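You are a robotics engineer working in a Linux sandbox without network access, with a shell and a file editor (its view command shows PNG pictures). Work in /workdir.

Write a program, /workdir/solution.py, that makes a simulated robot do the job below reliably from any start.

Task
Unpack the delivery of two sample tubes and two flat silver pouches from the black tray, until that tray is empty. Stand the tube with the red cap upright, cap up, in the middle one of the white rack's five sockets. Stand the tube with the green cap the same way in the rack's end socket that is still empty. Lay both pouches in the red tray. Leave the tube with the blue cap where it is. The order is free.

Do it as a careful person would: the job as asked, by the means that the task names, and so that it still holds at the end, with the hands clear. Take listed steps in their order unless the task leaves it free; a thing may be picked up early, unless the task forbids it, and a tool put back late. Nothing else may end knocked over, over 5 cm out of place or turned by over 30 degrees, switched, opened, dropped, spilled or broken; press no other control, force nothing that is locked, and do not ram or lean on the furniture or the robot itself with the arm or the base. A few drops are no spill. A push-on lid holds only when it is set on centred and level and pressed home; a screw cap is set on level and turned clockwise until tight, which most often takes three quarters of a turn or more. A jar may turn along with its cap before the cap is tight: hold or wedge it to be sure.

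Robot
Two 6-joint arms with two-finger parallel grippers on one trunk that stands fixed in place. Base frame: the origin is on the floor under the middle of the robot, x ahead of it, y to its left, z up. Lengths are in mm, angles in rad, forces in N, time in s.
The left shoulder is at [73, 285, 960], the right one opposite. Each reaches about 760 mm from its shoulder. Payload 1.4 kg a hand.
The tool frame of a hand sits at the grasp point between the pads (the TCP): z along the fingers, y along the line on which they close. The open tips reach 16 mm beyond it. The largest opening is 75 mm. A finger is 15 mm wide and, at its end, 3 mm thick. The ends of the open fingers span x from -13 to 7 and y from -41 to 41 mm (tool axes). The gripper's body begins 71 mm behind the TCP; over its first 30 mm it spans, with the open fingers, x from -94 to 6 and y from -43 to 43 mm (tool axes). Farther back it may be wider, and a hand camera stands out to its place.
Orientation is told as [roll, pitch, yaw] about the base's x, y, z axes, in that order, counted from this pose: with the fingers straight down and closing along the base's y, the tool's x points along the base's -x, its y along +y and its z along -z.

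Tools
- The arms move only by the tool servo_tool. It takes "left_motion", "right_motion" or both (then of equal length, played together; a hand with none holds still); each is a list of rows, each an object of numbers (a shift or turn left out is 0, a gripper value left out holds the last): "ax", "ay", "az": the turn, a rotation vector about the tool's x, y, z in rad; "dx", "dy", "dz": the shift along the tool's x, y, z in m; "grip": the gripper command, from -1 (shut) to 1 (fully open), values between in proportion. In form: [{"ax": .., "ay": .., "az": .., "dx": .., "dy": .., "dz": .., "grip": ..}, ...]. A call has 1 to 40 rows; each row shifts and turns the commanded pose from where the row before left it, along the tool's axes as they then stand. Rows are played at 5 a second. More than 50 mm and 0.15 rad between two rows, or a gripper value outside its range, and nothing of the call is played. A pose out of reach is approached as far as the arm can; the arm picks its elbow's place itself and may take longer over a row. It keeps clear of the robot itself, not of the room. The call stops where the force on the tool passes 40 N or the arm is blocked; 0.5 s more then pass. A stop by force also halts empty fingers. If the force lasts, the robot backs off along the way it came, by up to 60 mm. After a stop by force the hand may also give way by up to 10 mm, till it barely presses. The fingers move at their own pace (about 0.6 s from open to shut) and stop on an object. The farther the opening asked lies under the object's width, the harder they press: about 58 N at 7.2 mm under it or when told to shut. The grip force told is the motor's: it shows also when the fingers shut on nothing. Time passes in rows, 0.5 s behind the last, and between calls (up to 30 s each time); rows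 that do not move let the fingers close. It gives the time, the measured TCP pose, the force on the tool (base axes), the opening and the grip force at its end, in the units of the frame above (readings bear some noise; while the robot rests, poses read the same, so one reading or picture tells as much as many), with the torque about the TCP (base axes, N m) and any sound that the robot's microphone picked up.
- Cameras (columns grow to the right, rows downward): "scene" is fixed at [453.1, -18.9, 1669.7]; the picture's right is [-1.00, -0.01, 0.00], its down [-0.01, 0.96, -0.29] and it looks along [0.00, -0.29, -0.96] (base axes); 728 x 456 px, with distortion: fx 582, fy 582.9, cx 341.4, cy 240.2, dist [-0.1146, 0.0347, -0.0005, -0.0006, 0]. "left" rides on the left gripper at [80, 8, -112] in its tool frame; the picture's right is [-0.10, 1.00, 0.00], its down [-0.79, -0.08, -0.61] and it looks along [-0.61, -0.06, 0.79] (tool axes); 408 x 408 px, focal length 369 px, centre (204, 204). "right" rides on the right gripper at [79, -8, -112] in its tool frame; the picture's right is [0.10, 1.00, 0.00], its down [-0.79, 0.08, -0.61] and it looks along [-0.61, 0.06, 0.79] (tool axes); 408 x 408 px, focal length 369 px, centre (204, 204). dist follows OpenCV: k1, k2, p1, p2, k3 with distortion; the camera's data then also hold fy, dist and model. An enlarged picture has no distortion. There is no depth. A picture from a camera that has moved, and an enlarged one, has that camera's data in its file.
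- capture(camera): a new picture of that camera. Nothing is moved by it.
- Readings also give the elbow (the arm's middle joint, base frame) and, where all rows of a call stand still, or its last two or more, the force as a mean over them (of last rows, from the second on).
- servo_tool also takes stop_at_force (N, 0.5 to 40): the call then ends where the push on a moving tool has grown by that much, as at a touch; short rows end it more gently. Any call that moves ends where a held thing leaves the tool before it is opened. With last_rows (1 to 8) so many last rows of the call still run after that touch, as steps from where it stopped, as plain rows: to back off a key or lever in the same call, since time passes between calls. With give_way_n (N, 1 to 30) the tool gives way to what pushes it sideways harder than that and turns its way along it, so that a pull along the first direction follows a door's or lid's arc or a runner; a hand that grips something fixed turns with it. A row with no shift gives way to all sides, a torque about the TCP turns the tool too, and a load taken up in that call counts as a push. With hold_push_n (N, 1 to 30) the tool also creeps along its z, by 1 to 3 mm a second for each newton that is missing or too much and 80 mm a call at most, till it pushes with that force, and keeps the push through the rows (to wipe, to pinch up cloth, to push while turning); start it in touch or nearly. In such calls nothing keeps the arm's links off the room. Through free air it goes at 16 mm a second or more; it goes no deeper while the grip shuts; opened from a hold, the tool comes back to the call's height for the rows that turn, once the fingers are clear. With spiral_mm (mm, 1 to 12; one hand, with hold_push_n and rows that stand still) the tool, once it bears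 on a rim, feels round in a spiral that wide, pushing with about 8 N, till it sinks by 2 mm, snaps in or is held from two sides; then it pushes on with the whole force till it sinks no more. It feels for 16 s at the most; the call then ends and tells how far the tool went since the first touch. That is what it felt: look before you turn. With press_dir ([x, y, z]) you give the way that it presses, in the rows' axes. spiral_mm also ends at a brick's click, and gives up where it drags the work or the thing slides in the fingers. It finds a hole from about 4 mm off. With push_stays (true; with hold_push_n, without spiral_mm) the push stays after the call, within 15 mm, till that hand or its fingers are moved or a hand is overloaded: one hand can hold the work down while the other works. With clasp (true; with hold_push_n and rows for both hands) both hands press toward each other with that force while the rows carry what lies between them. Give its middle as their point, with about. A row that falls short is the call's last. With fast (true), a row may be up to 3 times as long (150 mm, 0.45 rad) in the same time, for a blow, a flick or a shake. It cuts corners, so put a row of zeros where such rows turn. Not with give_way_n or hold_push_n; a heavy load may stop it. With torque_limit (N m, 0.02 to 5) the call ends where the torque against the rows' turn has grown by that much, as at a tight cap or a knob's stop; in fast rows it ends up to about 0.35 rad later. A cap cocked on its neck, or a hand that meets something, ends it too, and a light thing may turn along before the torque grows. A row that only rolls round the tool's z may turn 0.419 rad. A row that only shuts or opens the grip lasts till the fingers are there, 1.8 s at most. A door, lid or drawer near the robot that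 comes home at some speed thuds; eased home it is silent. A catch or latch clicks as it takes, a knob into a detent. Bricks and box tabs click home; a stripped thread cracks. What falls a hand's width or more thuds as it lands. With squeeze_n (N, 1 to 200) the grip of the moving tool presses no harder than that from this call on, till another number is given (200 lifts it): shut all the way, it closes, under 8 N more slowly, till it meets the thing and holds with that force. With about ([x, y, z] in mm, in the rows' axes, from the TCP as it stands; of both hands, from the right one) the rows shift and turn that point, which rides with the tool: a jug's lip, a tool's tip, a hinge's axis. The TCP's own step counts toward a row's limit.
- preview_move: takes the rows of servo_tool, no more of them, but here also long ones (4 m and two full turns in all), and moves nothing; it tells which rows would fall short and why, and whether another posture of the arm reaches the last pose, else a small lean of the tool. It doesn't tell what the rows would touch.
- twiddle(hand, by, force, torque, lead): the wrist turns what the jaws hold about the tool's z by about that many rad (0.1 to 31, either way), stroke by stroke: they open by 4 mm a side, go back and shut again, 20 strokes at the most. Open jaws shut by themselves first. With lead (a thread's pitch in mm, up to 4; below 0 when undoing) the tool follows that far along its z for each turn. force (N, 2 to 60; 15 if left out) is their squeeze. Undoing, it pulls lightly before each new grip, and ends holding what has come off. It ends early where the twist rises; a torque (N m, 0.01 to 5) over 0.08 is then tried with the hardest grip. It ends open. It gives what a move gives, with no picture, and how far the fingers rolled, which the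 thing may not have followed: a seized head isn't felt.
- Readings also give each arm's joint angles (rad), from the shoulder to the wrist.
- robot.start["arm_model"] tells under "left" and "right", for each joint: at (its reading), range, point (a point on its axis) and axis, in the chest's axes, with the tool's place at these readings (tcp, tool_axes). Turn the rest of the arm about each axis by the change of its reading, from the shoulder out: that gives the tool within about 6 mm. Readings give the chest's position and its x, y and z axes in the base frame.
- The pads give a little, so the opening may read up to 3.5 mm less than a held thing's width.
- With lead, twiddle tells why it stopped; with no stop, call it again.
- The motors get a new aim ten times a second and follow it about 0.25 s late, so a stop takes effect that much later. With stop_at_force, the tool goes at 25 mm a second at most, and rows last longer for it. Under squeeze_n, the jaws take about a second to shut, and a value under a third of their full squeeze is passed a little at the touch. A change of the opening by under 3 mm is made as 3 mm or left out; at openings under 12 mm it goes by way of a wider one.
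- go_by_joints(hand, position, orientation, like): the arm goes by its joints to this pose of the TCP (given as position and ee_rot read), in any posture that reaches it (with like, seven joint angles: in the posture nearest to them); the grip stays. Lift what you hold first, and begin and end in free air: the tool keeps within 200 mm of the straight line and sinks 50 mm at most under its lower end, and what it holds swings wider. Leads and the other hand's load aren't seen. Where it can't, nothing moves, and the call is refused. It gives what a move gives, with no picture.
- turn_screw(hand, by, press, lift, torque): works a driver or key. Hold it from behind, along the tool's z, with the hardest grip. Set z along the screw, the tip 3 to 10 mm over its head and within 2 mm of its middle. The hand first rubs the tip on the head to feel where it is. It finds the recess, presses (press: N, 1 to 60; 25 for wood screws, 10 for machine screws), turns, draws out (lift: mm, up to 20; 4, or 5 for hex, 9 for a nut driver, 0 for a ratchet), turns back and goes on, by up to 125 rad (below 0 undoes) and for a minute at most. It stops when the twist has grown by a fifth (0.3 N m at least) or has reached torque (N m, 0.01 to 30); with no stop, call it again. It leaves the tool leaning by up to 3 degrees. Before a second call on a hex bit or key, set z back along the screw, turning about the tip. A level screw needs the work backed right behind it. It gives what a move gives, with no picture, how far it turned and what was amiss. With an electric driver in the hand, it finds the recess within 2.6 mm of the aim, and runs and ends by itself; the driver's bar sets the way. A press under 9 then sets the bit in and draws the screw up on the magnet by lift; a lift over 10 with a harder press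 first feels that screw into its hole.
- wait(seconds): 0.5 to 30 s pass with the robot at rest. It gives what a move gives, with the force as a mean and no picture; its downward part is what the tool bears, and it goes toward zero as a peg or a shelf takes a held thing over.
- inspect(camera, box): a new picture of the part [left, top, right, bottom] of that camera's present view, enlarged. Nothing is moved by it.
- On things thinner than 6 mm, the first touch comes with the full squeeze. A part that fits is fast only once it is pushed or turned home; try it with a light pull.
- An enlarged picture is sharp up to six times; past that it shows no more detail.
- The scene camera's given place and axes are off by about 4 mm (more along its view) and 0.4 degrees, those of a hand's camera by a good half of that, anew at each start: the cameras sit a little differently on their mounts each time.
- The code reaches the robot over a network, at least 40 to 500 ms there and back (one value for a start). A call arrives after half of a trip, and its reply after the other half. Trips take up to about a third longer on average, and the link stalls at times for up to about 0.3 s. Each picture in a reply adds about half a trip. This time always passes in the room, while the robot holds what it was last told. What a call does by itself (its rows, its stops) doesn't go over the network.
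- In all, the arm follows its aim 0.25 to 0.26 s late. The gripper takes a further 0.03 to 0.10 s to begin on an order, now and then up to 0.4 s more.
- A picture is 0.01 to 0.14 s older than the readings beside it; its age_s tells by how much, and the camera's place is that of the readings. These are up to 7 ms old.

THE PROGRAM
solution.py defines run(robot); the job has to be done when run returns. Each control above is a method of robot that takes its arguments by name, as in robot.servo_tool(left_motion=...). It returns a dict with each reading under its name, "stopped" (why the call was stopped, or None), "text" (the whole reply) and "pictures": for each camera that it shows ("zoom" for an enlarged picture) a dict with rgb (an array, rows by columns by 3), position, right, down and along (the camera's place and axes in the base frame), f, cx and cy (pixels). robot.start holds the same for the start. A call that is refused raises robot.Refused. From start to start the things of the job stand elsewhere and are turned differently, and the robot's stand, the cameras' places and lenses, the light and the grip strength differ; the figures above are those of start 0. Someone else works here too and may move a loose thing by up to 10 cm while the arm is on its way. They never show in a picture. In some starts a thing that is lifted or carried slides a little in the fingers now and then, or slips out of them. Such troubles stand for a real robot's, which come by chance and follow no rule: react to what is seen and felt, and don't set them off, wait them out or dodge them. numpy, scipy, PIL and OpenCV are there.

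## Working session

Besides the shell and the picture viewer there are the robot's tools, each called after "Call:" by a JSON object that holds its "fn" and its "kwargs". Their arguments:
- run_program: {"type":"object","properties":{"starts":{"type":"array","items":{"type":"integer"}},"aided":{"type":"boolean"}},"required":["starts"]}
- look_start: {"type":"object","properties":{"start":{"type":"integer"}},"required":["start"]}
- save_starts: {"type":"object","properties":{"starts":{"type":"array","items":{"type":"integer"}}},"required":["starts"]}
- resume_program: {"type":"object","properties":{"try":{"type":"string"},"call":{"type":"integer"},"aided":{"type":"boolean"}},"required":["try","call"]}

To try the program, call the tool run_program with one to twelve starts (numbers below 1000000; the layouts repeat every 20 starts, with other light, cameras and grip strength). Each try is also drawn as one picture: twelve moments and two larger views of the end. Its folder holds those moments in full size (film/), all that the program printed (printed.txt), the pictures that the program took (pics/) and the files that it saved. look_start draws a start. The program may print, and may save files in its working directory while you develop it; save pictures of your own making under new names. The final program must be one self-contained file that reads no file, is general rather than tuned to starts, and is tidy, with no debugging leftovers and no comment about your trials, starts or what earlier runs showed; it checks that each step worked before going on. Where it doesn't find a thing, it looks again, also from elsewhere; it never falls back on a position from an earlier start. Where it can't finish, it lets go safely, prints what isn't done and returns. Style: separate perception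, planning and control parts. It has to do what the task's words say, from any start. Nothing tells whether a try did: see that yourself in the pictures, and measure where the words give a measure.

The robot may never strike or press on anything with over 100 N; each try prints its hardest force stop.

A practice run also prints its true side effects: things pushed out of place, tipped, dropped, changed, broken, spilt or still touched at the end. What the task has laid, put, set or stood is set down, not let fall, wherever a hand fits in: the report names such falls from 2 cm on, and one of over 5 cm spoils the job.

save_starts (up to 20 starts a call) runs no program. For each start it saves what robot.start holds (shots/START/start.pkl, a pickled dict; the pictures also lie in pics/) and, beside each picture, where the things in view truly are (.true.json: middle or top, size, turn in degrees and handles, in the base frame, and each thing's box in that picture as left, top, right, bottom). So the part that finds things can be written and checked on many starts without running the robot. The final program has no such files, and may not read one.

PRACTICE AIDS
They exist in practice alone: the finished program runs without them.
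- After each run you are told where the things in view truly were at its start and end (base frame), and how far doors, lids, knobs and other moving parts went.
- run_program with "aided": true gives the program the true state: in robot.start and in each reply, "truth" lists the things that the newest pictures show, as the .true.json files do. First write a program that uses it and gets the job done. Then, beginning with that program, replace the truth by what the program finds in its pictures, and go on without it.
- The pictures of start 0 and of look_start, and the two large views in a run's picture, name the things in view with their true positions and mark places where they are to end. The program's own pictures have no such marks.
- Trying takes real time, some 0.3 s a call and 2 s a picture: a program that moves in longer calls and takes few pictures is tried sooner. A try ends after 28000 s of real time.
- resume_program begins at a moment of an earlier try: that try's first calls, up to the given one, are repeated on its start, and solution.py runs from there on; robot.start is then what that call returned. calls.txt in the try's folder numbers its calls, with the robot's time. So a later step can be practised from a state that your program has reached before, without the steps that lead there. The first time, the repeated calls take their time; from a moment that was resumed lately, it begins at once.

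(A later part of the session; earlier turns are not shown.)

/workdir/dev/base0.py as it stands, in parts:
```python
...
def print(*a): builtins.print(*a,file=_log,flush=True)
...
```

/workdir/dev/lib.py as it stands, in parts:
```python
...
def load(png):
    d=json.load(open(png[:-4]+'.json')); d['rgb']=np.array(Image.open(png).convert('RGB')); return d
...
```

Call:
{"fn": "run_program", "kwargs": {"starts": [0,1,2,3,4,5,6,7,8,9,10,17], "aided": true}}

```text
start 0: the program ran to its end; ended at 166 s after 52 calls; force stops 0; side effects: none; picture: runs/017_start0/film.png
truly, at the start (base frame, mm): suspension tube middle [600.0, -410.0, 786.0], turned 0.0 degrees; tube rack third socket top [540.0, -300.0, 745.0], turned 0.0 degrees; suspension tube middle [480.0, -410.0, 786.0], turned 0.0 degrees; tube rack fifth socket top [620.0, -300.0, 745.0], turned 0.0 degrees; sample pouch middle [475.0, -550.0, 750.0]; tested tray middle [508.0, -150.0, 755.0], turned 94.0 degrees; sample pouch middle [605.0, -550.0, 750.0]; particle sizer power switch middle [485.0, 60.0, 820.0], turned to 7.0 degrees (shut -7.0, open 7.0); suspension tube middle [460.0, -300.0, 787.0], turned 0.0 degrees; waste hose middle [405.0, 66.0, 641.0]; tube rack middle [540.0, -300.0, 760.0], turned 0.0 degrees; accessory tray middle [540.0, -500.0, 754.0], turned 0.0 degrees; supply hose middle [382.0, 175.0, 609.0]
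truly, at the end (base frame, mm): suspension tube middle [600.0, -410.0, 786.0], turned 0.0 degrees; tube rack third socket top [540.0, -300.0, 745.0], turned 0.0 degrees; suspension tube middle [480.0, -410.0, 786.0], turned 0.0 degrees; tube rack fifth socket top [620.0, -300.0, 745.0], turned 0.0 degrees; sample pouch middle [456.0, -551.0, 761.0]; tested tray middle [508.0, -150.0, 755.0], turned 94.0 degrees; sample pouch middle [579.0, -546.0, 764.0]; accessory tray middle [540.0, -500.0, 754.0], turned 0.0 degrees; tube rack middle [540.0, -300.0, 760.0], turned 0.0 degrees; computer mouse middle [620.0, -780.0, 759.0], turned -70.0 degrees; suspension tube middle [460.0, -300.0, 787.0], turned 0.0 degrees; particle sizer power switch middle [485.0, 60.0, 820.0], turned to 7.0 degrees (shut -7.0, open 7.0); hot plate heat dial middle [868.0, -835.0, 796.0], turned to 0.0 degrees (shut 0.0, open 180.0); waste hose middle [405.0, 66.0, 641.0]
truly, parts that move: particle sizer power switch turns from -7 (shut) to 7 (open) degrees: 7 at the start, 7 to 7 on the way, 7 at the end; hot plate heat dial turns from 0 (shut) to 180 (open) degrees: 0 at the start, 0 to 0 on the way, 0 at the end

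start 1: the program ran to its end; ended at 214 s after 66 calls; force stops 0; side effects: none; picture: runs/017_start1/film.png
truly, at the start (base frame, mm): suspension tube middle [600.0, -360.0, 786.0], turned 0.0 degrees; tube rack third socket top [540.0, -250.0, 745.0], turned 0.0 degrees; suspension tube middle [480.0, -360.0, 786.0], turned 0.0 degrees; tube rack fifth socket top [620.0, -250.0, 745.0], turned 0.0 degrees; sample pouch middle [475.0, -500.0, 750.0]; tested tray middle [543.0, -127.0, 755.0], turned 5.0 degrees; sample pouch middle [605.0, -500.0, 750.0]; suspension tube middle [460.0, -250.0, 787.0], turned 0.0 degrees; accessory tray middle [540.0, -450.0, 754.0], turned 0.0 degrees; particle sizer power switch middle [485.0, 110.0, 820.0], turned to 7.0 degrees (shut -7.0, open 7.0); tube rack middle [540.0, -250.0, 760.0], turned 0.0 degrees; waste hose middle [405.0, 116.0, 641.0]; supply hose middle [382.0, 225.0, 609.0]; computer mouse middle [620.0, -730.0, 759.0], turned -70.0 degrees; particle sizer bath lid middle [521.0, 238.0, 1197.0], turned to -0.0 degrees (shut 0.0, open 95.0)
truly, at the end (base frame, mm): suspension tube middle [600.0, -360.0, 786.0], turned 0.0 degrees; tube rack third socket top [540.0, -250.0, 745.0], turned 0.0 degrees; suspension tube middle [480.0, -360.0, 786.0], turned 0.0 degrees; tube rack fifth socket top [620.0, -250.0, 745.0], turned 0.0 degrees; sample pouch middle [465.0, -498.0, 762.0]; tested tray middle [543.0, -127.0, 755.0], turned 5.0 degrees; sample pouch middle [574.0, -503.0, 766.0]; accessory tray middle [540.0, -450.0, 754.0], turned 0.0 degrees; tube rack middle [540.0, -250.0, 760.0], turned 0.0 degrees; computer mouse middle [620.0, -730.0, 759.0], turned -70.0 degrees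; suspension tube middle [460.0, -250.0, 787.0], turned 0.0 degrees; particle sizer power switch middle [485.0, 110.0, 820.0], turned to 7.0 degrees (shut -7.0, open 7.0); hot plate heat dial middle [868.0, -785.0, 796.0], turned to 0.0 degrees (shut 0.0, open 180.0); waste hose middle [405.0, 116.0, 641.0]; particle sizer bath lid middle [521.0, 238.0, 1197.0], turned to -0.0 degrees (shut 0.0, open 95.0)
truly, parts that move: particle sizer power switch turns from -7 (shut) to 7 (open) degrees: 7 at the start, 7 to 7 on the way, 7 at the end; particle sizer bath lid turns from 0 (shut) to 95 (open) degrees: -0 at the start, -0 to -0 on the way, -0 at the end; hot plate heat dial turns from 0 (shut) to 180 (open) degrees: 0 at the start, 0 to 0 on the way, 0 at the end

start 2: the program ran to its end; ended at 221 s after 72 calls; force stops 0; side effects: none; picture: runs/017_start2/film.png
truly, at the start (base frame, mm): suspension tube middle [550.0, -410.0, 786.0], turned 0.0 degrees; tube rack third socket top [490.0, -300.0, 745.0], turned 0.0 degrees; suspension tube middle [430.0, -410.0, 786.0], turned 0.0 degrees; tube rack fifth socket top [570.0, -300.0, 745.0], turned 0.0 degrees; sample pouch middle [425.0, -550.0, 750.0]; tested tray middle [520.0, -143.0, 755.0], turned -10.0 degrees; sample pouch middle [555.0, -550.0, 750.0]; particle sizer power switch middle [435.0, 60.0, 820.0], turned to 7.0 degrees (shut -7.0, open 7.0); suspension tube middle [410.0, -300.0, 787.0], turned 0.0 degrees; waste hose middle [355.0, 66.0, 641.0]; accessory tray middle [490.0, -500.0, 754.0], turned 0.0 degrees; tube rack middle [490.0, -300.0, 760.0], turned 0.0 degrees; supply hose middle [332.0, 175.0, 609.0]; particle sizer bath lid middle [471.0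, 188.0, 1197.0], turned to -0.0 degrees (shut 0.0, open 95.0)
truly, at the end (base frame, mm): suspension tube middle [550.0, -410.0, 786.0], turned 0.0 degrees; tube rack third socket top [490.0, -300.0, 745.0], turned 0.0 degrees; suspension tube middle [430.0, -410.0, 786.0], turned 0.0 degrees; tube rack fifth socket top [570.0, -300.0, 745.0], turned 0.0 degrees; sample pouch middle [414.0, -543.0, 762.0]; tested tray middle [520.0, -143.0, 755.0], turned -10.0 degrees; sample pouch middle [557.0, -553.0, 764.0]; accessory tray middle [490.0, -500.0, 754.0], turned 0.0 degrees; computer mouse middle [570.0, -780.0, 759.0], turned -70.0 degrees; tube rack middle [490.0, -300.0, 760.0], turned 0.0 degrees; suspension tube middle [410.0, -300.0, 787.0], turned 0.0 degrees; particle sizer power switch middle [435.0, 60.0, 820.0], turned to 7.0 degrees (shut -7.0, open 7.0); particle sizer bath lid middle [471.0, 188.0, 1197.0], turned to -0.0 degrees (shut 0.0, open 95.0); hot plate heat dial middle [818.0, -835.0, 796.0], turned to 0.0 degrees (shut 0.0, open 180.0); waste hose middle [355.0, 66.0, 641.0]; supply hose middle [332.0, 175.0, 609.0]
truly, parts that move: particle sizer power switch turns from -7 (shut) to 7 (open) degrees: 7 at the start, 7 to 7 on the way, 7 at the end; particle sizer bath lid turns from 0 (shut) to 95 (open) degrees: -0 at the start, -0 to -0 on the way, -0 at the end; hot plate heat dial turns from 0 (shut) to 180 (open) degrees: 0 at the start, 0 to 0 on the way, 0 at the end

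start 3: the program ran to its end; ended at 97 s after 34 calls; force stops 0; side effects: none; picture: runs/017_start3/film.png
truly, at the start (base frame, mm): suspension tube middle [600.0, -410.0, 786.0], turned 0.0 degrees; tube rack third socket top [540.0, -300.0, 745.0], turned 0.0 degrees; suspension tube middle [480.0, -410.0, 786.0], turned 0.0 degrees; tube rack fifth socket top [620.0, -300.0, 745.0], turned 0.0 degrees; sample pouch middle [475.0, -550.0, 750.0]; tested tray middle [484.0, -137.0, 755.0], turned 174.0 degrees; sample pouch middle [605.0, -550.0, 750.0]; particle sizer drain key middle [402.0, 105.0, 925.0], slid to -0.0 (shut 0.0, open 3.0); particle sizer power switch middle [485.0, 60.0, 820.0], turned to 7.0 degrees (shut -7.0, open 7.0); suspension tube middle [460.0, -300.0, 787.0], turned 0.0 degrees; tube rack middle [540.0, -300.0, 760.0], turned 0.0 degrees; waste hose middle [405.0, 66.0, 641.0]; accessory tray middle [540.0, -500.0, 754.0], turned 0.0 degrees; supply hose middle [382.0, 175.0, 609.0]
truly, at the end (base frame, mm): suspension tube middle [600.0, -410.0, 786.0], turned 0.0 degrees; tube rack third socket top [540.0, -300.0, 745.0], turned 0.0 degrees; suspension tube middle [480.0, -410.0, 786.0], turned 0.0 degrees; tube rack fifth socket top [620.0, -300.0, 745.0], turned 0.0 degrees; sample pouch middle [535.0, -348.0, 773.0]; tested tray middle [484.0, -137.0, 755.0], turned 174.0 degrees; sample pouch middle [597.0, -553.0, 764.0]; accessory tray middle [540.0, -500.0, 754.0], turned 0.0 degrees; particle sizer drain key middle [402.0, 105.0, 925.0], slid to -0.0 (shut 0.0, open 3.0); tube rack middle [540.0, -300.0, 760.0], turned 0.0 degrees; computer mouse middle [620.0, -780.0, 759.0], turned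 -70.0 degrees; suspension tube middle [460.0, -300.0, 787.0], turned 0.0 degrees; particle sizer power switch middle [485.0, 60.0, 820.0], turned to 7.0 degrees (shut -7.0, open 7.0); hot plate heat dial middle [868.0, -835.0, 796.0], turned to 0.0 degrees (shut 0.0, open 180.0); waste hose middle [405.0, 66.0, 641.0]
truly, parts that move: particle sizer drain key slides from 0 (shut) to 3 (open) mm: -0 at the start, -0 to -0 on the way, -0 at the end; particle sizer power switch turns from -7 (shut) to 7 (open) degrees: 7 at the start, 7 to 7 on the way, 7 at the end; hot plate heat dial turns from 0 (shut) to 180 (open) degrees: 0 at the start, 0 to 0 on the way, 0 at the end

start 4: the program ran to its end; ended at 266 s after 75 calls; force stops 0; side effects: none; picture: runs/017_start4/film.png
truly, at the start (base frame, mm): suspension tube middle [600.0, -410.0, 786.0], turned 0.0 degrees; tube rack third socket top [540.0, -300.0, 745.0], turned 0.0 degrees; suspension tube middle [480.0, -410.0, 786.0], turned 0.0 degrees; tube rack fifth socket top [620.0, -300.0, 745.0], turned 0.0 degrees; sample pouch middle [475.0, -550.0, 750.0]; tested tray middle [558.0, -160.0, 755.0], turned -85.0 degrees; sample pouch middle [605.0, -550.0, 750.0]; suspension tube middle [460.0, -300.0, 787.0], turned 0.0 degrees; particle sizer power switch middle [485.0, 60.0, 820.0], turned to 7.0 degrees (shut -7.0, open 7.0); tube rack middle [540.0, -300.0, 760.0], turned 0.0 degrees; waste hose middle [405.0, 66.0, 641.0]; accessory tray middle [540.0, -500.0, 754.0], turned 0.0 degrees; supply hose middle [382.0, 175.0, 609.0]; particle sizer bath lid middle [521.0, 188.0, 1197.0], turned to -0.0 degrees (shut 0.0, open 95.0)
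truly, at the end (base frame, mm): suspension tube middle [601.0, -410.0, 786.0], turned 0.0 degrees; tube rack third socket top [540.0, -300.0, 745.0], turned 0.0 degrees; suspension tube middle [481.0, -410.0, 786.0], turned 0.0 degrees; tube rack fifth socket top [620.0, -300.0, 745.0], turned 0.0 degrees; sample pouch middle [450.0, -555.0, 764.0]; tested tray middle [558.0, -160.0, 755.0], turned -85.0 degrees; sample pouch middle [620.0, -528.0, 763.0]; accessory tray middle [541.0, -500.0, 754.0], turned 0.0 degrees; computer mouse middle [620.0, -780.0, 759.0], turned -70.0 degrees; tube rack middle [540.0, -300.0, 760.0], turned 0.0 degrees; suspension tube middle [460.0, -300.0, 787.0], turned 0.0 degrees; particle sizer power switch middle [485.0, 60.0, 820.0], turned to 7.0 degrees (shut -7.0, open 7.0); hot plate heat dial middle [868.0, -835.0, 796.0], turned to 0.0 degrees (shut 0.0, open 180.0); particle sizer bath lid middle [521.0, 188.0, 1197.0], turned to -0.0 degrees (shut 0.0, open 95.0); waste hose middle [405.0, 66.0, 641.0]
truly, parts that move: particle sizer power switch turns from -7 (shut) to 7 (open) degrees: 7 at the start, 7 to 7 on the way, 7 at the end; particle sizer bath lid turns from 0 (shut) to 95 (open) degrees: -0 at the start, -0 to -0 on the way, -0 at the end; hot plate heat dial turns from 0 (shut) to 180 (open) degrees: 0 at the start, 0 to 0 on the way, 0 at the end

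start 5: the program ran to its end; ended at 231 s after 71 calls; force stops 0; side effects: none; picture: runs/017_start5/film.png
truly, at the start (base frame, mm): suspension tube middle [550.0, -410.0, 786.0], turned 0.0 degrees; tube rack third socket top [490.0, -300.0, 745.0], turned 0.0 degrees; suspension tube middle [430.0, -410.0, 786.0], turned 0.0 degrees; tube rack fifth socket top [570.0, -300.0, 745.0], turned 0.0 degrees; sample pouch middle [425.0, -550.0, 750.0]; tested tray middle [487.0, -155.0, 755.0], turned -163.0 degrees; sample pouch middle [555.0, -550.0, 750.0]; particle sizer drain key middle [352.0, 105.0, 925.0], slid to -0.0 (shut 0.0, open 3.0); particle sizer power switch middle [435.0, 60.0, 820.0], turned to 7.0 degrees (shut -7.0, open 7.0); suspension tube middle [410.0, -300.0, 787.0], turned 0.0 degrees; accessory tray middle [490.0, -500.0, 754.0], turned 0.0 degrees; tube rack middle [490.0, -300.0, 760.0], turned 0.0 degrees; waste hose middle [355.0, 66.0, 641.0]; supply hose middle [332.0, 175.0, 609.0]
truly, at the end (base frame, mm): suspension tube middle [550.0, -410.0, 786.0], turned 0.0 degrees; tube rack third socket top [490.0, -300.0, 745.0], turned 0.0 degrees; suspension tube middle [430.0, -410.0, 786.0], turned 0.0 degrees; tube rack fifth socket top [570.0, -300.0, 745.0], turned 0.0 degrees; sample pouch middle [418.0, -547.0, 764.0]; tested tray middle [487.0, -155.0, 755.0], turned -163.0 degrees; sample pouch middle [522.0, -561.0, 763.0]; accessory tray middle [490.0, -500.0, 754.0], turned 0.0 degrees; particle sizer drain key middle [352.0, 105.0, 925.0], slid to -0.0 (shut 0.0, open 3.0); computer mouse middle [570.0, -780.0, 759.0], turned -70.0 degrees; tube rack middle [490.0, -300.0, 760.0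], turned 0.0 degrees; suspension tube middle [410.0, -300.0, 787.0], turned 0.0 degrees; particle sizer power switch middle [435.0, 60.0, 820.0], turned to 7.0 degrees (shut -7.0, open 7.0); waste hose middle [355.0, 66.0, 641.0]; supply hose middle [332.0, 175.0, 609.0]
truly, parts that move: particle sizer drain key slides from 0 (shut) to 3 (open) mm: -0 at the start, -0 to -0 on the way, -0 at the end; particle sizer power switch turns from -7 (shut) to 7 (open) degrees: 7 at the start, 7 to 7 on the way, 7 at the end

start 6: the program ran to its end; ended at 160 s after 57 calls; force stops 0; side effects: none; picture: runs/017_start6/film.png
truly, at the start (base frame, mm): suspension tube middle [550.0, -460.0, 786.0], turned 0.0 degrees; tube rack third socket top [490.0, -350.0, 745.0], turned 0.0 degrees; suspension tube middle [430.0, -460.0, 786.0], turned 0.0 degrees; tube rack fifth socket top [570.0, -350.0, 745.0], turned 0.0 degrees; sample pouch middle [425.0, -600.0, 750.0]; tested tray middle [461.0, -185.0, 755.0], turned -178.0 degrees; sample pouch middle [555.0, -600.0, 750.0]; particle sizer cell door middle [369.0, 372.0, 962.0], turned to -0.0 degrees (shut 0.0, open 100.0); suspension tube middle [410.0, -350.0, 787.0], turned 0.0 degrees; particle sizer run key middle [352.0, 96.0, 925.0], slid to -0.0 (shut 0.0, open 3.0); tube rack middle [490.0, -350.0, 760.0], turned 0.0 degrees; particle sizer bath lid middle [471.0, 138.0, 1197.0], turned to -0.0 degrees (shut 0.0, open 95.0); particle sizer drain key middle [352.0, 55.0, 925.0], slid to -0.0 (shut 0.0, open 3.0); accessory tray middle [490.0, -550.0, 754.0], turned 0.0 degrees; particle sizer power switch middle [435.0, 10.0, 820.0], turned to 7.0 degrees (shut -7.0, open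 7.0)
truly, at the end (base frame, mm): suspension tube middle [550.0, -460.0, 786.0], turned 0.0 degrees; tube rack third socket top [490.0, -350.0, 745.0], turned 0.0 degrees; suspension tube middle [430.0, -460.0, 786.0], turned 0.0 degrees; tube rack fifth socket top [570.0, -350.0, 745.0], turned 0.0 degrees; sample pouch middle [410.0, -603.0, 763.0]; tested tray middle [461.0, -185.0, 755.0], turned -178.0 degrees; sample pouch middle [534.0, -598.0, 767.0]; particle sizer cell door middle [369.0, 372.0, 962.0], turned to -0.0 degrees (shut 0.0, open 100.0); accessory tray middle [490.0, -550.0, 754.0], turned 0.0 degrees; tube rack middle [490.0, -350.0, 760.0], turned 0.0 degrees; computer mouse middle [570.0, -830.0, 759.0], turned -70.0 degrees; suspension tube middle [410.0, -350.0, 787.0], turned 0.0 degrees; particle sizer run key middle [352.0, 96.0, 925.0], slid to -0.0 (shut 0.0, open 3.0); particle sizer bath lid middle [471.0, 138.0, 1197.0], turned to -0.0 degrees (shut 0.0, open 95.0); particle sizer drain key middle [352.0, 55.0, 925.0], slid to -0.0 (shut 0.0, open 3.0); hot plate heat dial middle [818.0, -885.0, 796.0], turned to 0.0 degrees (shut 0.0, open 180.0)
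truly, parts that move: particle sizer cell door turns from 0 (shut) to 100 (open) degrees: -0 at the start, -0 to -0 on the way, -0 at the end; particle sizer run key slides from 0 (shut) to 3 (open) mm: -0 at the start, -0 to -0 on the way, -0 at the end; particle sizer bath lid turns from 0 (shut) to 95 (open) degrees: -0 at the start, -0 to -0 on the way, -0 at the end; particle sizer drain key slides from 0 (shut) to 3 (open) mm: -0 at the start, -0 to -0 on the way, -0 at the end; particle sizer power switch turns from -7 (shut) to 7 (open) degrees: 7 at the start, 7 to 7 on the way, 7 at the end; hot plate heat dial turns from 0 (shut) to 180 (open) degrees: 0 at the start, 0 to 0 on the way, 0 at the end

start 7: the program ran to its end; ended at 112 s after 37 calls; force stops 0; side effects: none; picture: runs/017_start7/film.png
truly, at the start (base frame, mm): suspension tube middle [550.0, -360.0, 786.0], turned 0.0 degrees; tube rack third socket top [490.0, -250.0, 745.0], turned 0.0 degrees; suspension tube middle [430.0, -360.0, 786.0], turned 0.0 degrees; tube rack fifth socket top [570.0, -250.0, 745.0], turned 0.0 degrees; sample pouch middle [425.0, -500.0, 750.0]; tested tray middle [502.0, -102.0, 755.0], turned -9.0 degrees; sample pouch middle [555.0, -500.0, 750.0]; suspension tube middle [410.0, -250.0, 787.0], turned 0.0 degrees; particle sizer power switch middle [435.0, 110.0, 820.0], turned to 7.0 degrees (shut -7.0, open 7.0); tube rack middle [490.0, -250.0, 760.0], turned 0.0 degrees; accessory tray middle [490.0, -450.0, 754.0], turned 0.0 degrees; waste hose middle [355.0, 116.0, 641.0]; supply hose middle [332.0, 225.0, 609.0]
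truly, at the end (base frame, mm): suspension tube middle [550.0, -360.0, 786.0], turned 0.0 degrees; tube rack third socket top [490.0, -250.0, 745.0], turned 0.0 degrees; suspension tube middle [430.0, -360.0, 786.0], turned 0.0 degrees; tube rack fifth socket top [570.0, -250.0, 745.0], turned 0.0 degrees; sample pouch middle [442.0, -487.0, 757.0]; tested tray middle [502.0, -102.0, 755.0], turned -9.0 degrees; sample pouch middle [533.0, -473.0, 764.0]; accessory tray middle [490.0, -450.0, 754.0], turned 0.0 degrees; computer mouse middle [570.0, -730.0, 759.0], turned -70.0 degrees; tube rack middle [490.0, -250.0, 760.0], turned 0.0 degrees; suspension tube middle [410.0, -250.0, 787.0], turned 0.0 degrees; particle sizer power switch middle [435.0, 110.0, 820.0], turned to 7.0 degrees (shut -7.0, open 7.0); waste hose middle [355.0, 116.0, 641.0]
truly, parts that move: particle sizer power switch turns from -7 (shut) to 7 (open) degrees: 7 at the start, 7 to 7 on the way, 7 at the end

start 8: the program ran to its end; ended at 186 s after 56 calls; force stops 0; side effects: none; picture: runs/017_start8/film.png
truly, at the start (base frame, mm): suspension tube middle [550.0, -410.0, 786.0], turned 0.0 degrees; tube rack third socket top [490.0, -300.0, 745.0], turned 0.0 degrees; suspension tube middle [430.0, -410.0, 786.0], turned 0.0 degrees; tube rack fifth socket top [570.0, -300.0, 745.0], turned 0.0 degrees; sample pouch middle [425.0, -550.0, 750.0]; tested tray middle [483.0, -139.0, 755.0], turned -171.0 degrees; sample pouch middle [555.0, -550.0, 750.0]; particle sizer power switch middle [435.0, 60.0, 820.0], turned to 7.0 degrees (shut -7.0, open 7.0); suspension tube middle [410.0, -300.0, 787.0], turned 0.0 degrees; tube rack middle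 [490.0, -300.0, 760.0], turned 0.0 degrees; waste hose middle [355.0, 66.0, 641.0]; accessory tray middle [490.0, -500.0, 754.0], turned 0.0 degrees; supply hose middle [332.0, 175.0, 609.0]
truly, at the end (base frame, mm): suspension tube middle [550.0, -410.0, 786.0], turned 0.0 degrees; suspension tube middle [430.0, -410.0, 786.0], turned 0.0 degrees; tube rack fifth socket top [570.0, -300.0, 745.0], turned 0.0 degrees; sample pouch middle [416.0, -550.0, 766.0]; tested tray middle [483.0, -139.0, 755.0], turned -171.0 degrees; sample pouch middle [477.0, -126.0, 773.0]; particle sizer power switch middle [435.0, 60.0, 820.0], turned to 7.0 degrees (shut -7.0, open 7.0); tube rack middle [490.0, -300.0, 760.0], turned 0.0 degrees; waste hose middle [355.0, 66.0, 641.0]; accessory tray middle [490.0, -500.0, 754.0], turned 0.0 degrees; supply hose middle [332.0, 175.0, 609.0]
truly, parts that move: particle sizer power switch turns from -7 (shut) to 7 (open) degrees: 7 at the start, 7 to 7 on the way, 7 at the end; hot plate heat dial turns from 0 (shut) to 180 (open) degrees: 0 at the start, 0 to 0 on the way, 0 at the end

start 9: the program ran to its end; ended at 172 s after 55 calls; force stops 0; side effects: none; picture: runs/017_start9/film.png
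truly, at the start (base frame, mm): suspension tube middle [600.0, -360.0, 786.0], turned 0.0 degrees; tube rack third socket top [540.0, -250.0, 745.0], turned 0.0 degrees; suspension tube middle [480.0, -360.0, 786.0], turned 0.0 degrees; tube rack fifth socket top [620.0, -250.0, 745.0], turned 0.0 degrees; sample pouch middle [475.0, -500.0, 750.0]; tested tray middle [476.0, -104.0, 755.0], turned 90.0 degrees; sample pouch middle [605.0, -500.0, 750.0]; suspension tube middle [460.0, -250.0, 787.0], turned 0.0 degrees; particle sizer power switch middle [485.0, 110.0, 820.0], turned to 7.0 degrees (shut -7.0, open 7.0); tube rack middle [540.0, -250.0, 760.0], turned 0.0 degrees; accessory tray middle [540.0, -450.0, 754.0], turned 0.0 degrees; waste hose middle [405.0, 116.0, 641.0]; particle sizer bath lid middle [521.0, 238.0, 1197.0], turned to -0.0 degrees (shut 0.0, open 95.0); supply hose middle [382.0, 225.0, 609.0]
truly, at the end (base frame, mm): suspension tube middle [602.0, -359.0, 786.0], turned 0.0 degrees; suspension tube middle [482.0, -360.0, 786.0], turned 0.0 degrees; sample pouch middle [452.0, -497.0, 763.0]; tested tray middle [476.0, -104.0, 755.0], turned 90.0 degrees; sample pouch middle [585.0, -492.0, 761.0]; suspension tube middle [460.0, -250.0, 787.0], turned 0.0 degrees; tube rack middle [540.0, -250.0, 760.0], turned 0.0 degrees; particle sizer power switch middle [485.0, 110.0, 820.0], turned to 7.0 degrees (shut -7.0, open 7.0); waste hose middle [405.0, 116.0, 641.0]; accessory tray middle [543.0, -450.0, 754.0], turned 0.0 degrees; particle sizer bath lid middle [521.0, 238.0, 1197.0], turned to -0.0 degrees (shut 0.0, open 95.0)
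truly, parts that move: particle sizer power switch turns from -7 (shut) to 7 (open) degrees: 7 at the start, 7 to 7 on the way, 7 at the end; particle sizer bath lid turns from 0 (shut) to 95 (open) degrees: -0 at the start, -0 to -0 on the way, -0 at the end; hot plate heat dial turns from 0 (shut) to 180 (open) degrees: 0 at the start, 0 to 0 on the way, 0 at the end

start 10: the program ran to its end; ended at 219 s after 65 calls; force stops 0; side effects: none; picture: runs/017_start10/film.png
truly, at the start (base frame, mm): suspension tube middle [550.0, -460.0, 786.0], turned 0.0 degrees; tube rack third socket top [490.0, -350.0, 745.0], turned 0.0 degrees; suspension tube middle [430.0, -460.0, 786.0], turned 0.0 degrees; tube rack fifth socket top [570.0, -350.0, 745.0], turned 0.0 degrees; sample pouch middle [425.0, -600.0, 750.0]; tested tray middle [539.0, -194.0, 755.0], turned -8.0 degrees; sample pouch middle [555.0, -600.0, 750.0]; particle sizer cell door middle [369.0, 372.0, 962.0], turned to 0.0 degrees (shut 0.0, open 100.0); suspension tube middle [410.0, -350.0, 787.0], turned 0.0 degrees; tube rack middle [490.0, -350.0, 760.0], turned 0.0 degrees; accessory tray middle [490.0, -550.0, 754.0], turned 0.0 degrees
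truly, at the end (base frame, mm): suspension tube middle [550.0, -460.0, 786.0], turned 0.0 degrees; tube rack third socket top [490.0, -350.0, 745.0], turned 0.0 degrees; suspension tube middle [430.0, -460.0, 786.0], turned 0.0 degrees; tube rack fifth socket top [570.0, -350.0, 745.0], turned 0.0 degrees; sample pouch middle [415.0, -597.0, 763.0]; tested tray middle [539.0, -194.0, 755.0], turned -8.0 degrees; sample pouch middle [548.0, -597.0, 762.0]; accessory tray middle [490.0, -550.0, 754.0], turned 0.0 degrees; particle sizer cell door middle [369.0, 372.0, 962.0], turned to 0.0 degrees (shut 0.0, open 100.0); tube rack middle [490.0, -350.0, 760.0], turned 0.0 degrees; computer mouse middle [570.0, -830.0, 759.0], turned -70.0 degrees; suspension tube middle [410.0, -350.0, 787.0], turned 0.0 degrees; hot plate heat dial middle [818.0, -885.0, 796.0], turned to 0.0 degrees (shut 0.0, open 180.0)
truly, parts that move: particle sizer cell door turns from 0 (shut) to 100 (open) degrees: 0 at the start, 0 to 0 on the way, 0 at the end; particle sizer bath lid turns from 0 (shut) to 95 (open) degrees: -0 at the start, -0 to -0 on the way, -0 at the end; hot plate heat dial turns from 0 (shut) to 180 (open) degrees: 0 at the start, 0 to 0 on the way, 0 at the end

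start 17: the program ran to its end; ended at 226 s after 75 calls; force stops 0; side effects: none; picture: runs/017_start17/film.png
truly, at the start (base frame, mm): suspension tube middle [550.0, -360.0, 786.0], turned 0.0 degrees; tube rack third socket top [490.0, -250.0, 745.0], turned 0.0 degrees; suspension tube middle [430.0, -360.0, 786.0], turned 0.0 degrees; tube rack fifth socket top [570.0, -250.0, 745.0], turned 0.0 degrees; sample pouch middle [425.0, -500.0, 750.0]; tested tray middle [455.0, -127.0, 755.0], turned 180.0 degrees; sample pouch middle [555.0, -500.0, 750.0]; suspension tube middle [410.0, -250.0, 787.0], turned 0.0 degrees; particle sizer power switch middle [435.0, 110.0, 820.0], turned to 7.0 degrees (shut -7.0, open 7.0); tube rack middle [490.0, -250.0, 760.0], turned 0.0 degrees; accessory tray middle [490.0, -450.0, 754.0], turned 0.0 degrees; waste hose middle [355.0, 116.0, 641.0]; supply hose middle [332.0, 225.0, 609.0]; particle sizer bath lid middle [471.0, 238.0, 1197.0], turned to -0.0 degrees (shut 0.0, open 95.0)
truly, at the end (base frame, mm): suspension tube middle [550.0, -360.0, 786.0], turned 0.0 degrees; tube rack third socket top [490.0, -250.0, 745.0], turned 0.0 degrees; suspension tube middle [430.0, -360.0, 786.0], turned 0.0 degrees; tube rack fifth socket top [570.0, -250.0, 745.0], turned 0.0 degrees; sample pouch middle [409.0, -501.0, 761.0]; tested tray middle [455.0, -127.0, 755.0], turned 180.0 degrees; sample pouch middle [523.0, -502.0, 766.0]; accessory tray middle [490.0, -450.0, 754.0], turned 0.0 degrees; computer mouse middle [570.0, -730.0, 759.0], turned -70.0 degrees; tube rack middle [490.0, -250.0, 760.0], turned 0.0 degrees; suspension tube middle [410.0, -250.0, 787.0], turned 0.0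 degrees; particle sizer power switch middle [435.0, 110.0, 820.0], turned to 7.0 degrees (shut -7.0, open 7.0); particle sizer bath lid middle [471.0, 238.0, 1197.0], turned to -0.0 degrees (shut 0.0, open 95.0); waste hose middle [355.0, 116.0, 641.0]
truly, parts that move: particle sizer power switch turns from -7 (shut) to 7 (open) degrees: 7 at the start, 7 to 7 on the way, 7 at the end; particle sizer bath lid turns from 0 (shut) to 95 (open) degrees: -0 at the start, -0 to -0 on the way, -0 at the end
```

```bash
cd /workdir; grep -h RESULT runs/017_*/log.txt | sed 's/.*RESULT//' | sort -k4,4n -k1,1n; python3 - <<'E'
import pickle,glob
for run in sorted(glob.glob('runs/017_*')):
    c=pickle.load(open(f'{run}/calls.pkl','rb'))
    for i,(n,kw,r) in enumerate(c):
        if r.get('stopped'): print(run,i,n,len(kw.get('right_motion',[])),r['stopped'][:60],r['right_position'],r['right_gripper_width'],r['right_grasp_force'])
E
```

```text
 0 0 F 6 lift:16 rise:15 wait:15 8:14 8:14 22:7 22:8 36:7 36:6
 0 1 F 6 
 3 0 F 6 lift:22 rise:22 wait:22 22:0
 3 1 F 6 lift:13 rise:0
 6 0 F 6 lift:22 rise:22 wait:22 8:13 8:12 22:12 22:12 36:12 36:12
 6 1 F 6 lift:4 rise:0
 9 0 F 6 lift:15 rise:15 wait:15 22:14 22:14 8:14 8:7 36:7 36:6
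 9 1 F 6 lift:22 rise:22 wait:22 22:0
 1 0 F 12 lift:16 rise:16 wait:16 8:14 8:14 22:14 22:14 36:12 36:9
 1 1 F 12 lift:19 rise:7 wait:7 8:4 8:4 22:4 22:4 36:3 36:3
 4 0 F 12 lift:15 rise:15 wait:15 22:15 22:15 8:14 8:14 36:14 36:14
 4 1 F 12 lift:20 rise:13 wait:11 22:11 22:11 8:5 8:5 36:5 36:5
 7 0 F 12 lift:22 rise:22 wait:20 8:0
 7 1 F 12 lift:23 rise:21 wait:0
 10 0 F 12 lift:21 rise:18 wait:14 22:12 22:11 8:10 8:6 36:4 36:4
 10 1 F 12 lift:17 rise:7 wait:7 22:6 22:6 8:6 8:6 36:6 36:6
 2 0 F 24 lift:20 rise:20 wait:19 8:10 8:4 22:4 22:3 36:3 36:3
 2 1 F 24 lift:16 rise:6 wait:5 8:4 8:3 22:3 22:3 36:2 36:2
 5 0 F 24 lift:16 rise:11 wait:10 22:8 22:6 8:4 8:4 36:4 36:4
 5 1 F 24 lift:18 rise:18 wait:8 22:7 22:8 8:8 8:8 36:8 36:8
 8 0 F 24 lift:15 rise:14 wait:14 8:12 8:8 22:6 22:5 36:5 36:4
 8 1 F 24 lift:20 rise:16 wait:2 8:2 8:2 22:2 22:2 36:2
 17 0 F 24 lift:14 rise:13 wait:13 22:13 22:12 8:12 8:11 36:12 36:11
 17 1 F 24 lift:19 rise:19 wait:15 22:8 22:8 8:8 8:5 36:5 36:5
runs/017_start1 13 servo_tool 6 stopped in row 3 (right hand): the held thing left the tool; [474.5, -495.7, 762.7] 25.7 0.3
runs/017_start17 44 servo_tool 6 stopped in row 2 (right hand): the held thing left the tool; [564.2, -493.4, 765.9] 30.8 3.0
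runs/017_start2 44 servo_tool 6 stopped in row 3 (right hand): the held thing left the tool; [565.2, -550.1, 769.4] 24.9 4.9
runs/017_start3 18 servo_tool 23 stopped in row 14 (right hand): the held thing left the tool [525.2, -277.3, 913.7] 0.0 1.2
runs/017_start6 12 servo_tool 6 stopped in row 3 (right hand): the held thing left the tool; [427.7, -598.2, 764.9] 25.9 4.1
runs/017_start7 13 servo_tool 6 stopped in row 3 (right hand): the held thing left the tool; [426.8, -490.2, 765.1] 24.2 2.4
runs/017_start7 19 servo_tool 34 stopped in row 10 (right hand): the held thing left the tool [447.7, -454.1, 910.8] 1.9 0.0
runs/017_start9 53 servo_tool 34 stopped in row 5 (right hand): the held thing left the tool; [599.9, -479.7, 935.1] 0.0 24.6
```

```bash
cd /workdir; A=""; for s in 2 5 8 17 1 4 10; do n=$(grep "cling" runs/017_start$s/log.txt | sed 's/.*#\([0-9]*\)\].*/\1/' | paste -sd,); A="$A 017_start$s:$n:right"; echo $s $(grep "cling" runs/017_start$s/log.txt | sed 's/.*\(#[0-9]*\)\] cling/\1/'); done; python3 dev/caps.py 8 0.55 $A 016_start20:84,90,117,123:right 016_start22:109,115:right 016_start25:109,115:right 016_start24:68,74:right
```

```text
2 #32 0.16 #64 0.42 #70 0.21
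5 #32 0.00 #63 0.50 #69 0.27
8 #32 0.00
17 #32 0.00 #64 1.00 #70 1.00
1 #33 0.00 #64 0.14
4 #32 0.43 #38 0.51 #73 0.00
10 #31 0.00 #63 0.00
```

View /tmp/m.png

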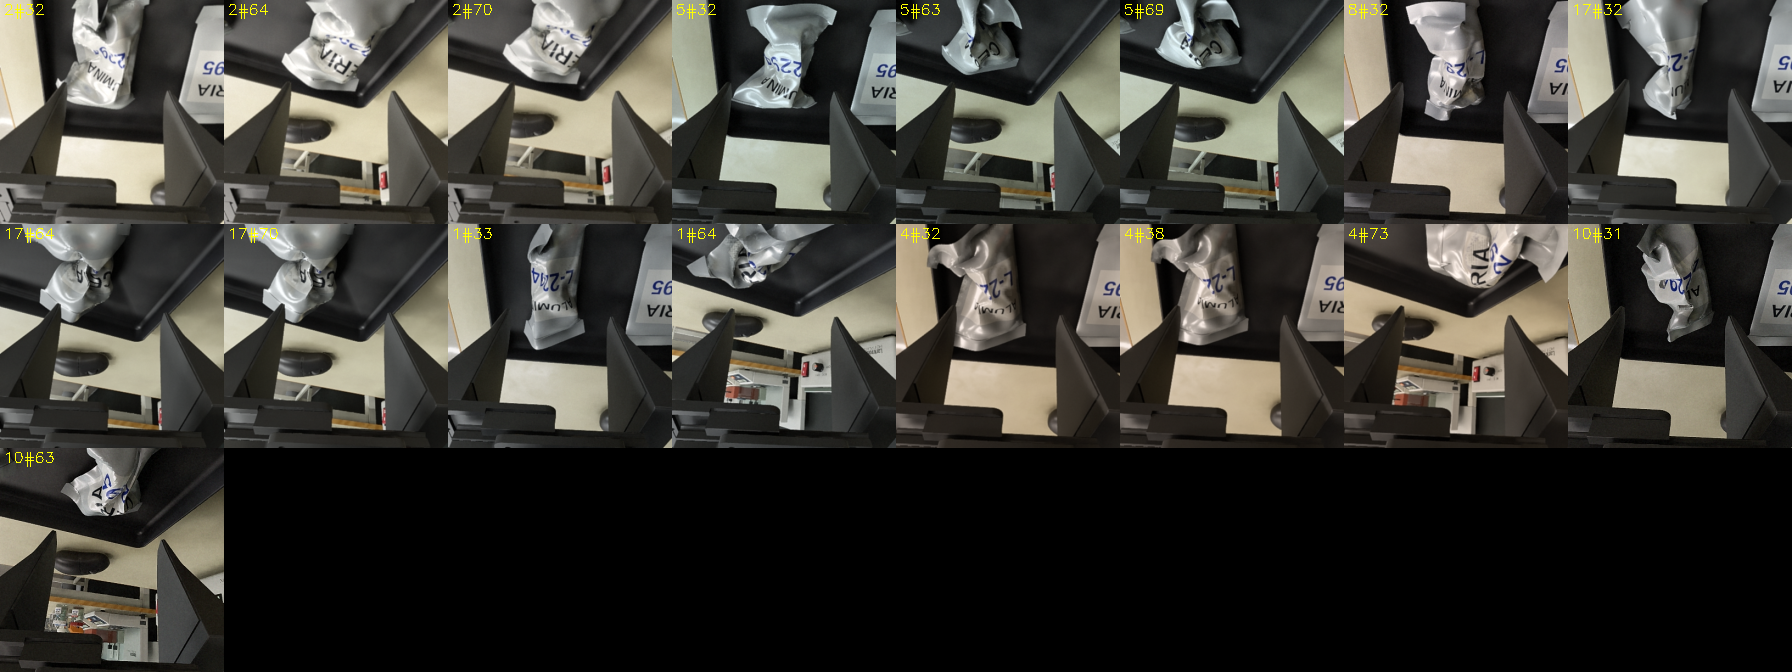

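```bash
cd /workdir; tail -16 runs/017_start8/log.txt | cut -c1-190; grep -A3 "pinch" runs/017_start0/log.txt | tail -5 | cut -c1-250;  grep "pouch was" runs/017_*/log.txt | sed 's/.*start\([0-9]*\).*seen/\1 seen/' | paste -sd' '; python3 dev/caps.py 4 0.8 017_start0:39-45 017_start3:19-22:scene
```

```text
[118s #41] pressed [ 3.5 -2.1  0.8]
[119s #42]    mv r 3 aim [ 543.4 -539.5  735.3] off [ 5.9 -4.1 16.3] tilt 22.58 F [ 4.9 -2.4  3.5] w 75.00 g 0.10 
[119s #42] pressed [ 4.2 -2.2  0.6]
[122s #43]    mv r 6 aim [ 543.4 -539.5  735.3] off [ 9.1 -4.9 15.2] tilt 23.18 F [-1.4  1.4  2.5] w 44.30 g 0.80 
[130s #44]    mv r 6 aim [ 543.4 -539.5  735.3] off [ 9.3 -5.1 15.7] tilt 23.40 F [-6.8  1.9  3.7] w 25.20 g 9.10 
[131s #45]    mv r 3 aim [ 543.4 -539.5  735.3] off [ 9.3 -5.3 15.8] tilt 23.40 F [-6.8  3.2  2.6] w 25.20 g 8.10 
[131s #45] closed [ 7.6 -3.3  0.1]
[134s #46]    mv r 10 aim [ 545.1 -541.5  796. ] off [ -7.    3.6 -14.2] tilt 20.79 F [-0.6 -0.4 -2.7] w 19.50 g 20.10 
[137s #47]    mv r 10 aim [ 545.1 -541.5  907. ] off [-5.3  2.3 -8. ] tilt 24.37 F [-3.2  2.5 -1.2] w 16.00 g 22.00 
[156s #50]    mv r 59 aim [ 470.3 -115.5  910.8] off [-1.5 -2.3 -7.7] tilt 22.58 F [ 5.1  2.2 -0.3] w 2.50 g 22.30 
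[170s #52]    mv r 59 aim [ 545.1 -541.5  907. ] off [0.  4.2 0.2] tilt 25.19 F [ 2.8 -0.8  0. ] w 2.30 g 21.40 
[175s #53]    mv r 23 aim [ 470.3 -115.5  910.8] off [-2.7 -2.6 -7.1] tilt 22.70 F [ 4.6  1.5 -0.5] w 2.30 g 21.70 
[180s #54]    mv r 23 aim [ 545.1 -541.5  907. ] off [-1.3  4.1  0.5] tilt 25.34 F [-10.4   4.9  -4.1] w 2.30 g 20.80 
[184s #55]    mv r 18 aim [ 470.3 -115.5  910.8] off [-1.6 -3.6 -7.7] tilt 22.35 F [6.  1.4 0.3] w 1.90 g 23.90 
[184s #55] RESULT 8 1 F 24 lift:20 rise:16 wait:2 8:2 8:2 22:2 22:2 36:2
[186s #56]    mv r 4 aim [ 470.3 -115.5  910.8] off [ 0.3 -2.3 -4.7] tilt 23.15 F [ 2.5  0.2 -1.5] w 44.90 g 0.10 
--
[135s #40] pinch hand=<[ 604.6 -544.1  763.5] yaw116.0 z[ 15.5 -31.7 -45.2]> tilt=38.00
[143s #41]    mv r 17 aim [ 586.4 -535.9  821.5] off [-3.1  2.5  3.3] tilt 37.74 F [-6.7  1.   0.9] w 74.60 g 0.10 
[143s #42] glance good=True x=[ 6.8 -6.4  9.5 -3.6 -3.2  1. ] r=[-0.7 -2.2 -0.6] seen={black tray:(1.00, 44), red tray:(0.00, 0), rack:(0.00, 0)}
[143s #42] pouch was=<[ 610.  -555.1  757.6] yaw-84.0 z[ 0.   0.  57.3]> seen=0.86 share=0.95
0 seen=0.96 share=0.98 0 seen=0.86 share=0.95 1 seen=0.98 share=0.97 1 seen=0.87 share=0.95 10 seen=0.99 share=0.95 10 seen=0.84 share=0.94 17 seen=0.98 share=0.96 17 seen=0.89 share=0.95 2 seen=0.98 share=0.94 2 seen=0.89 share=0.96 3 seen=0.94 share=0.95 3 seen=0.84 share=0.94 4 seen=0.97 share=0.98 4 seen=0.85 share=0.94 5 seen=0.98 share=0.91 5 seen=0.91 share=0.93 6 seen=0.97 share=0.95 6 seen=0.80 share=0.95 7 seen=0.98 share=0.96 7 seen=0.87 share=0.95 8 seen=0.97 share=0.96 8 seen=0.89 share=0.95 9 seen=0.98 share=0.97 9 seen=0.83 share=0.95
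```

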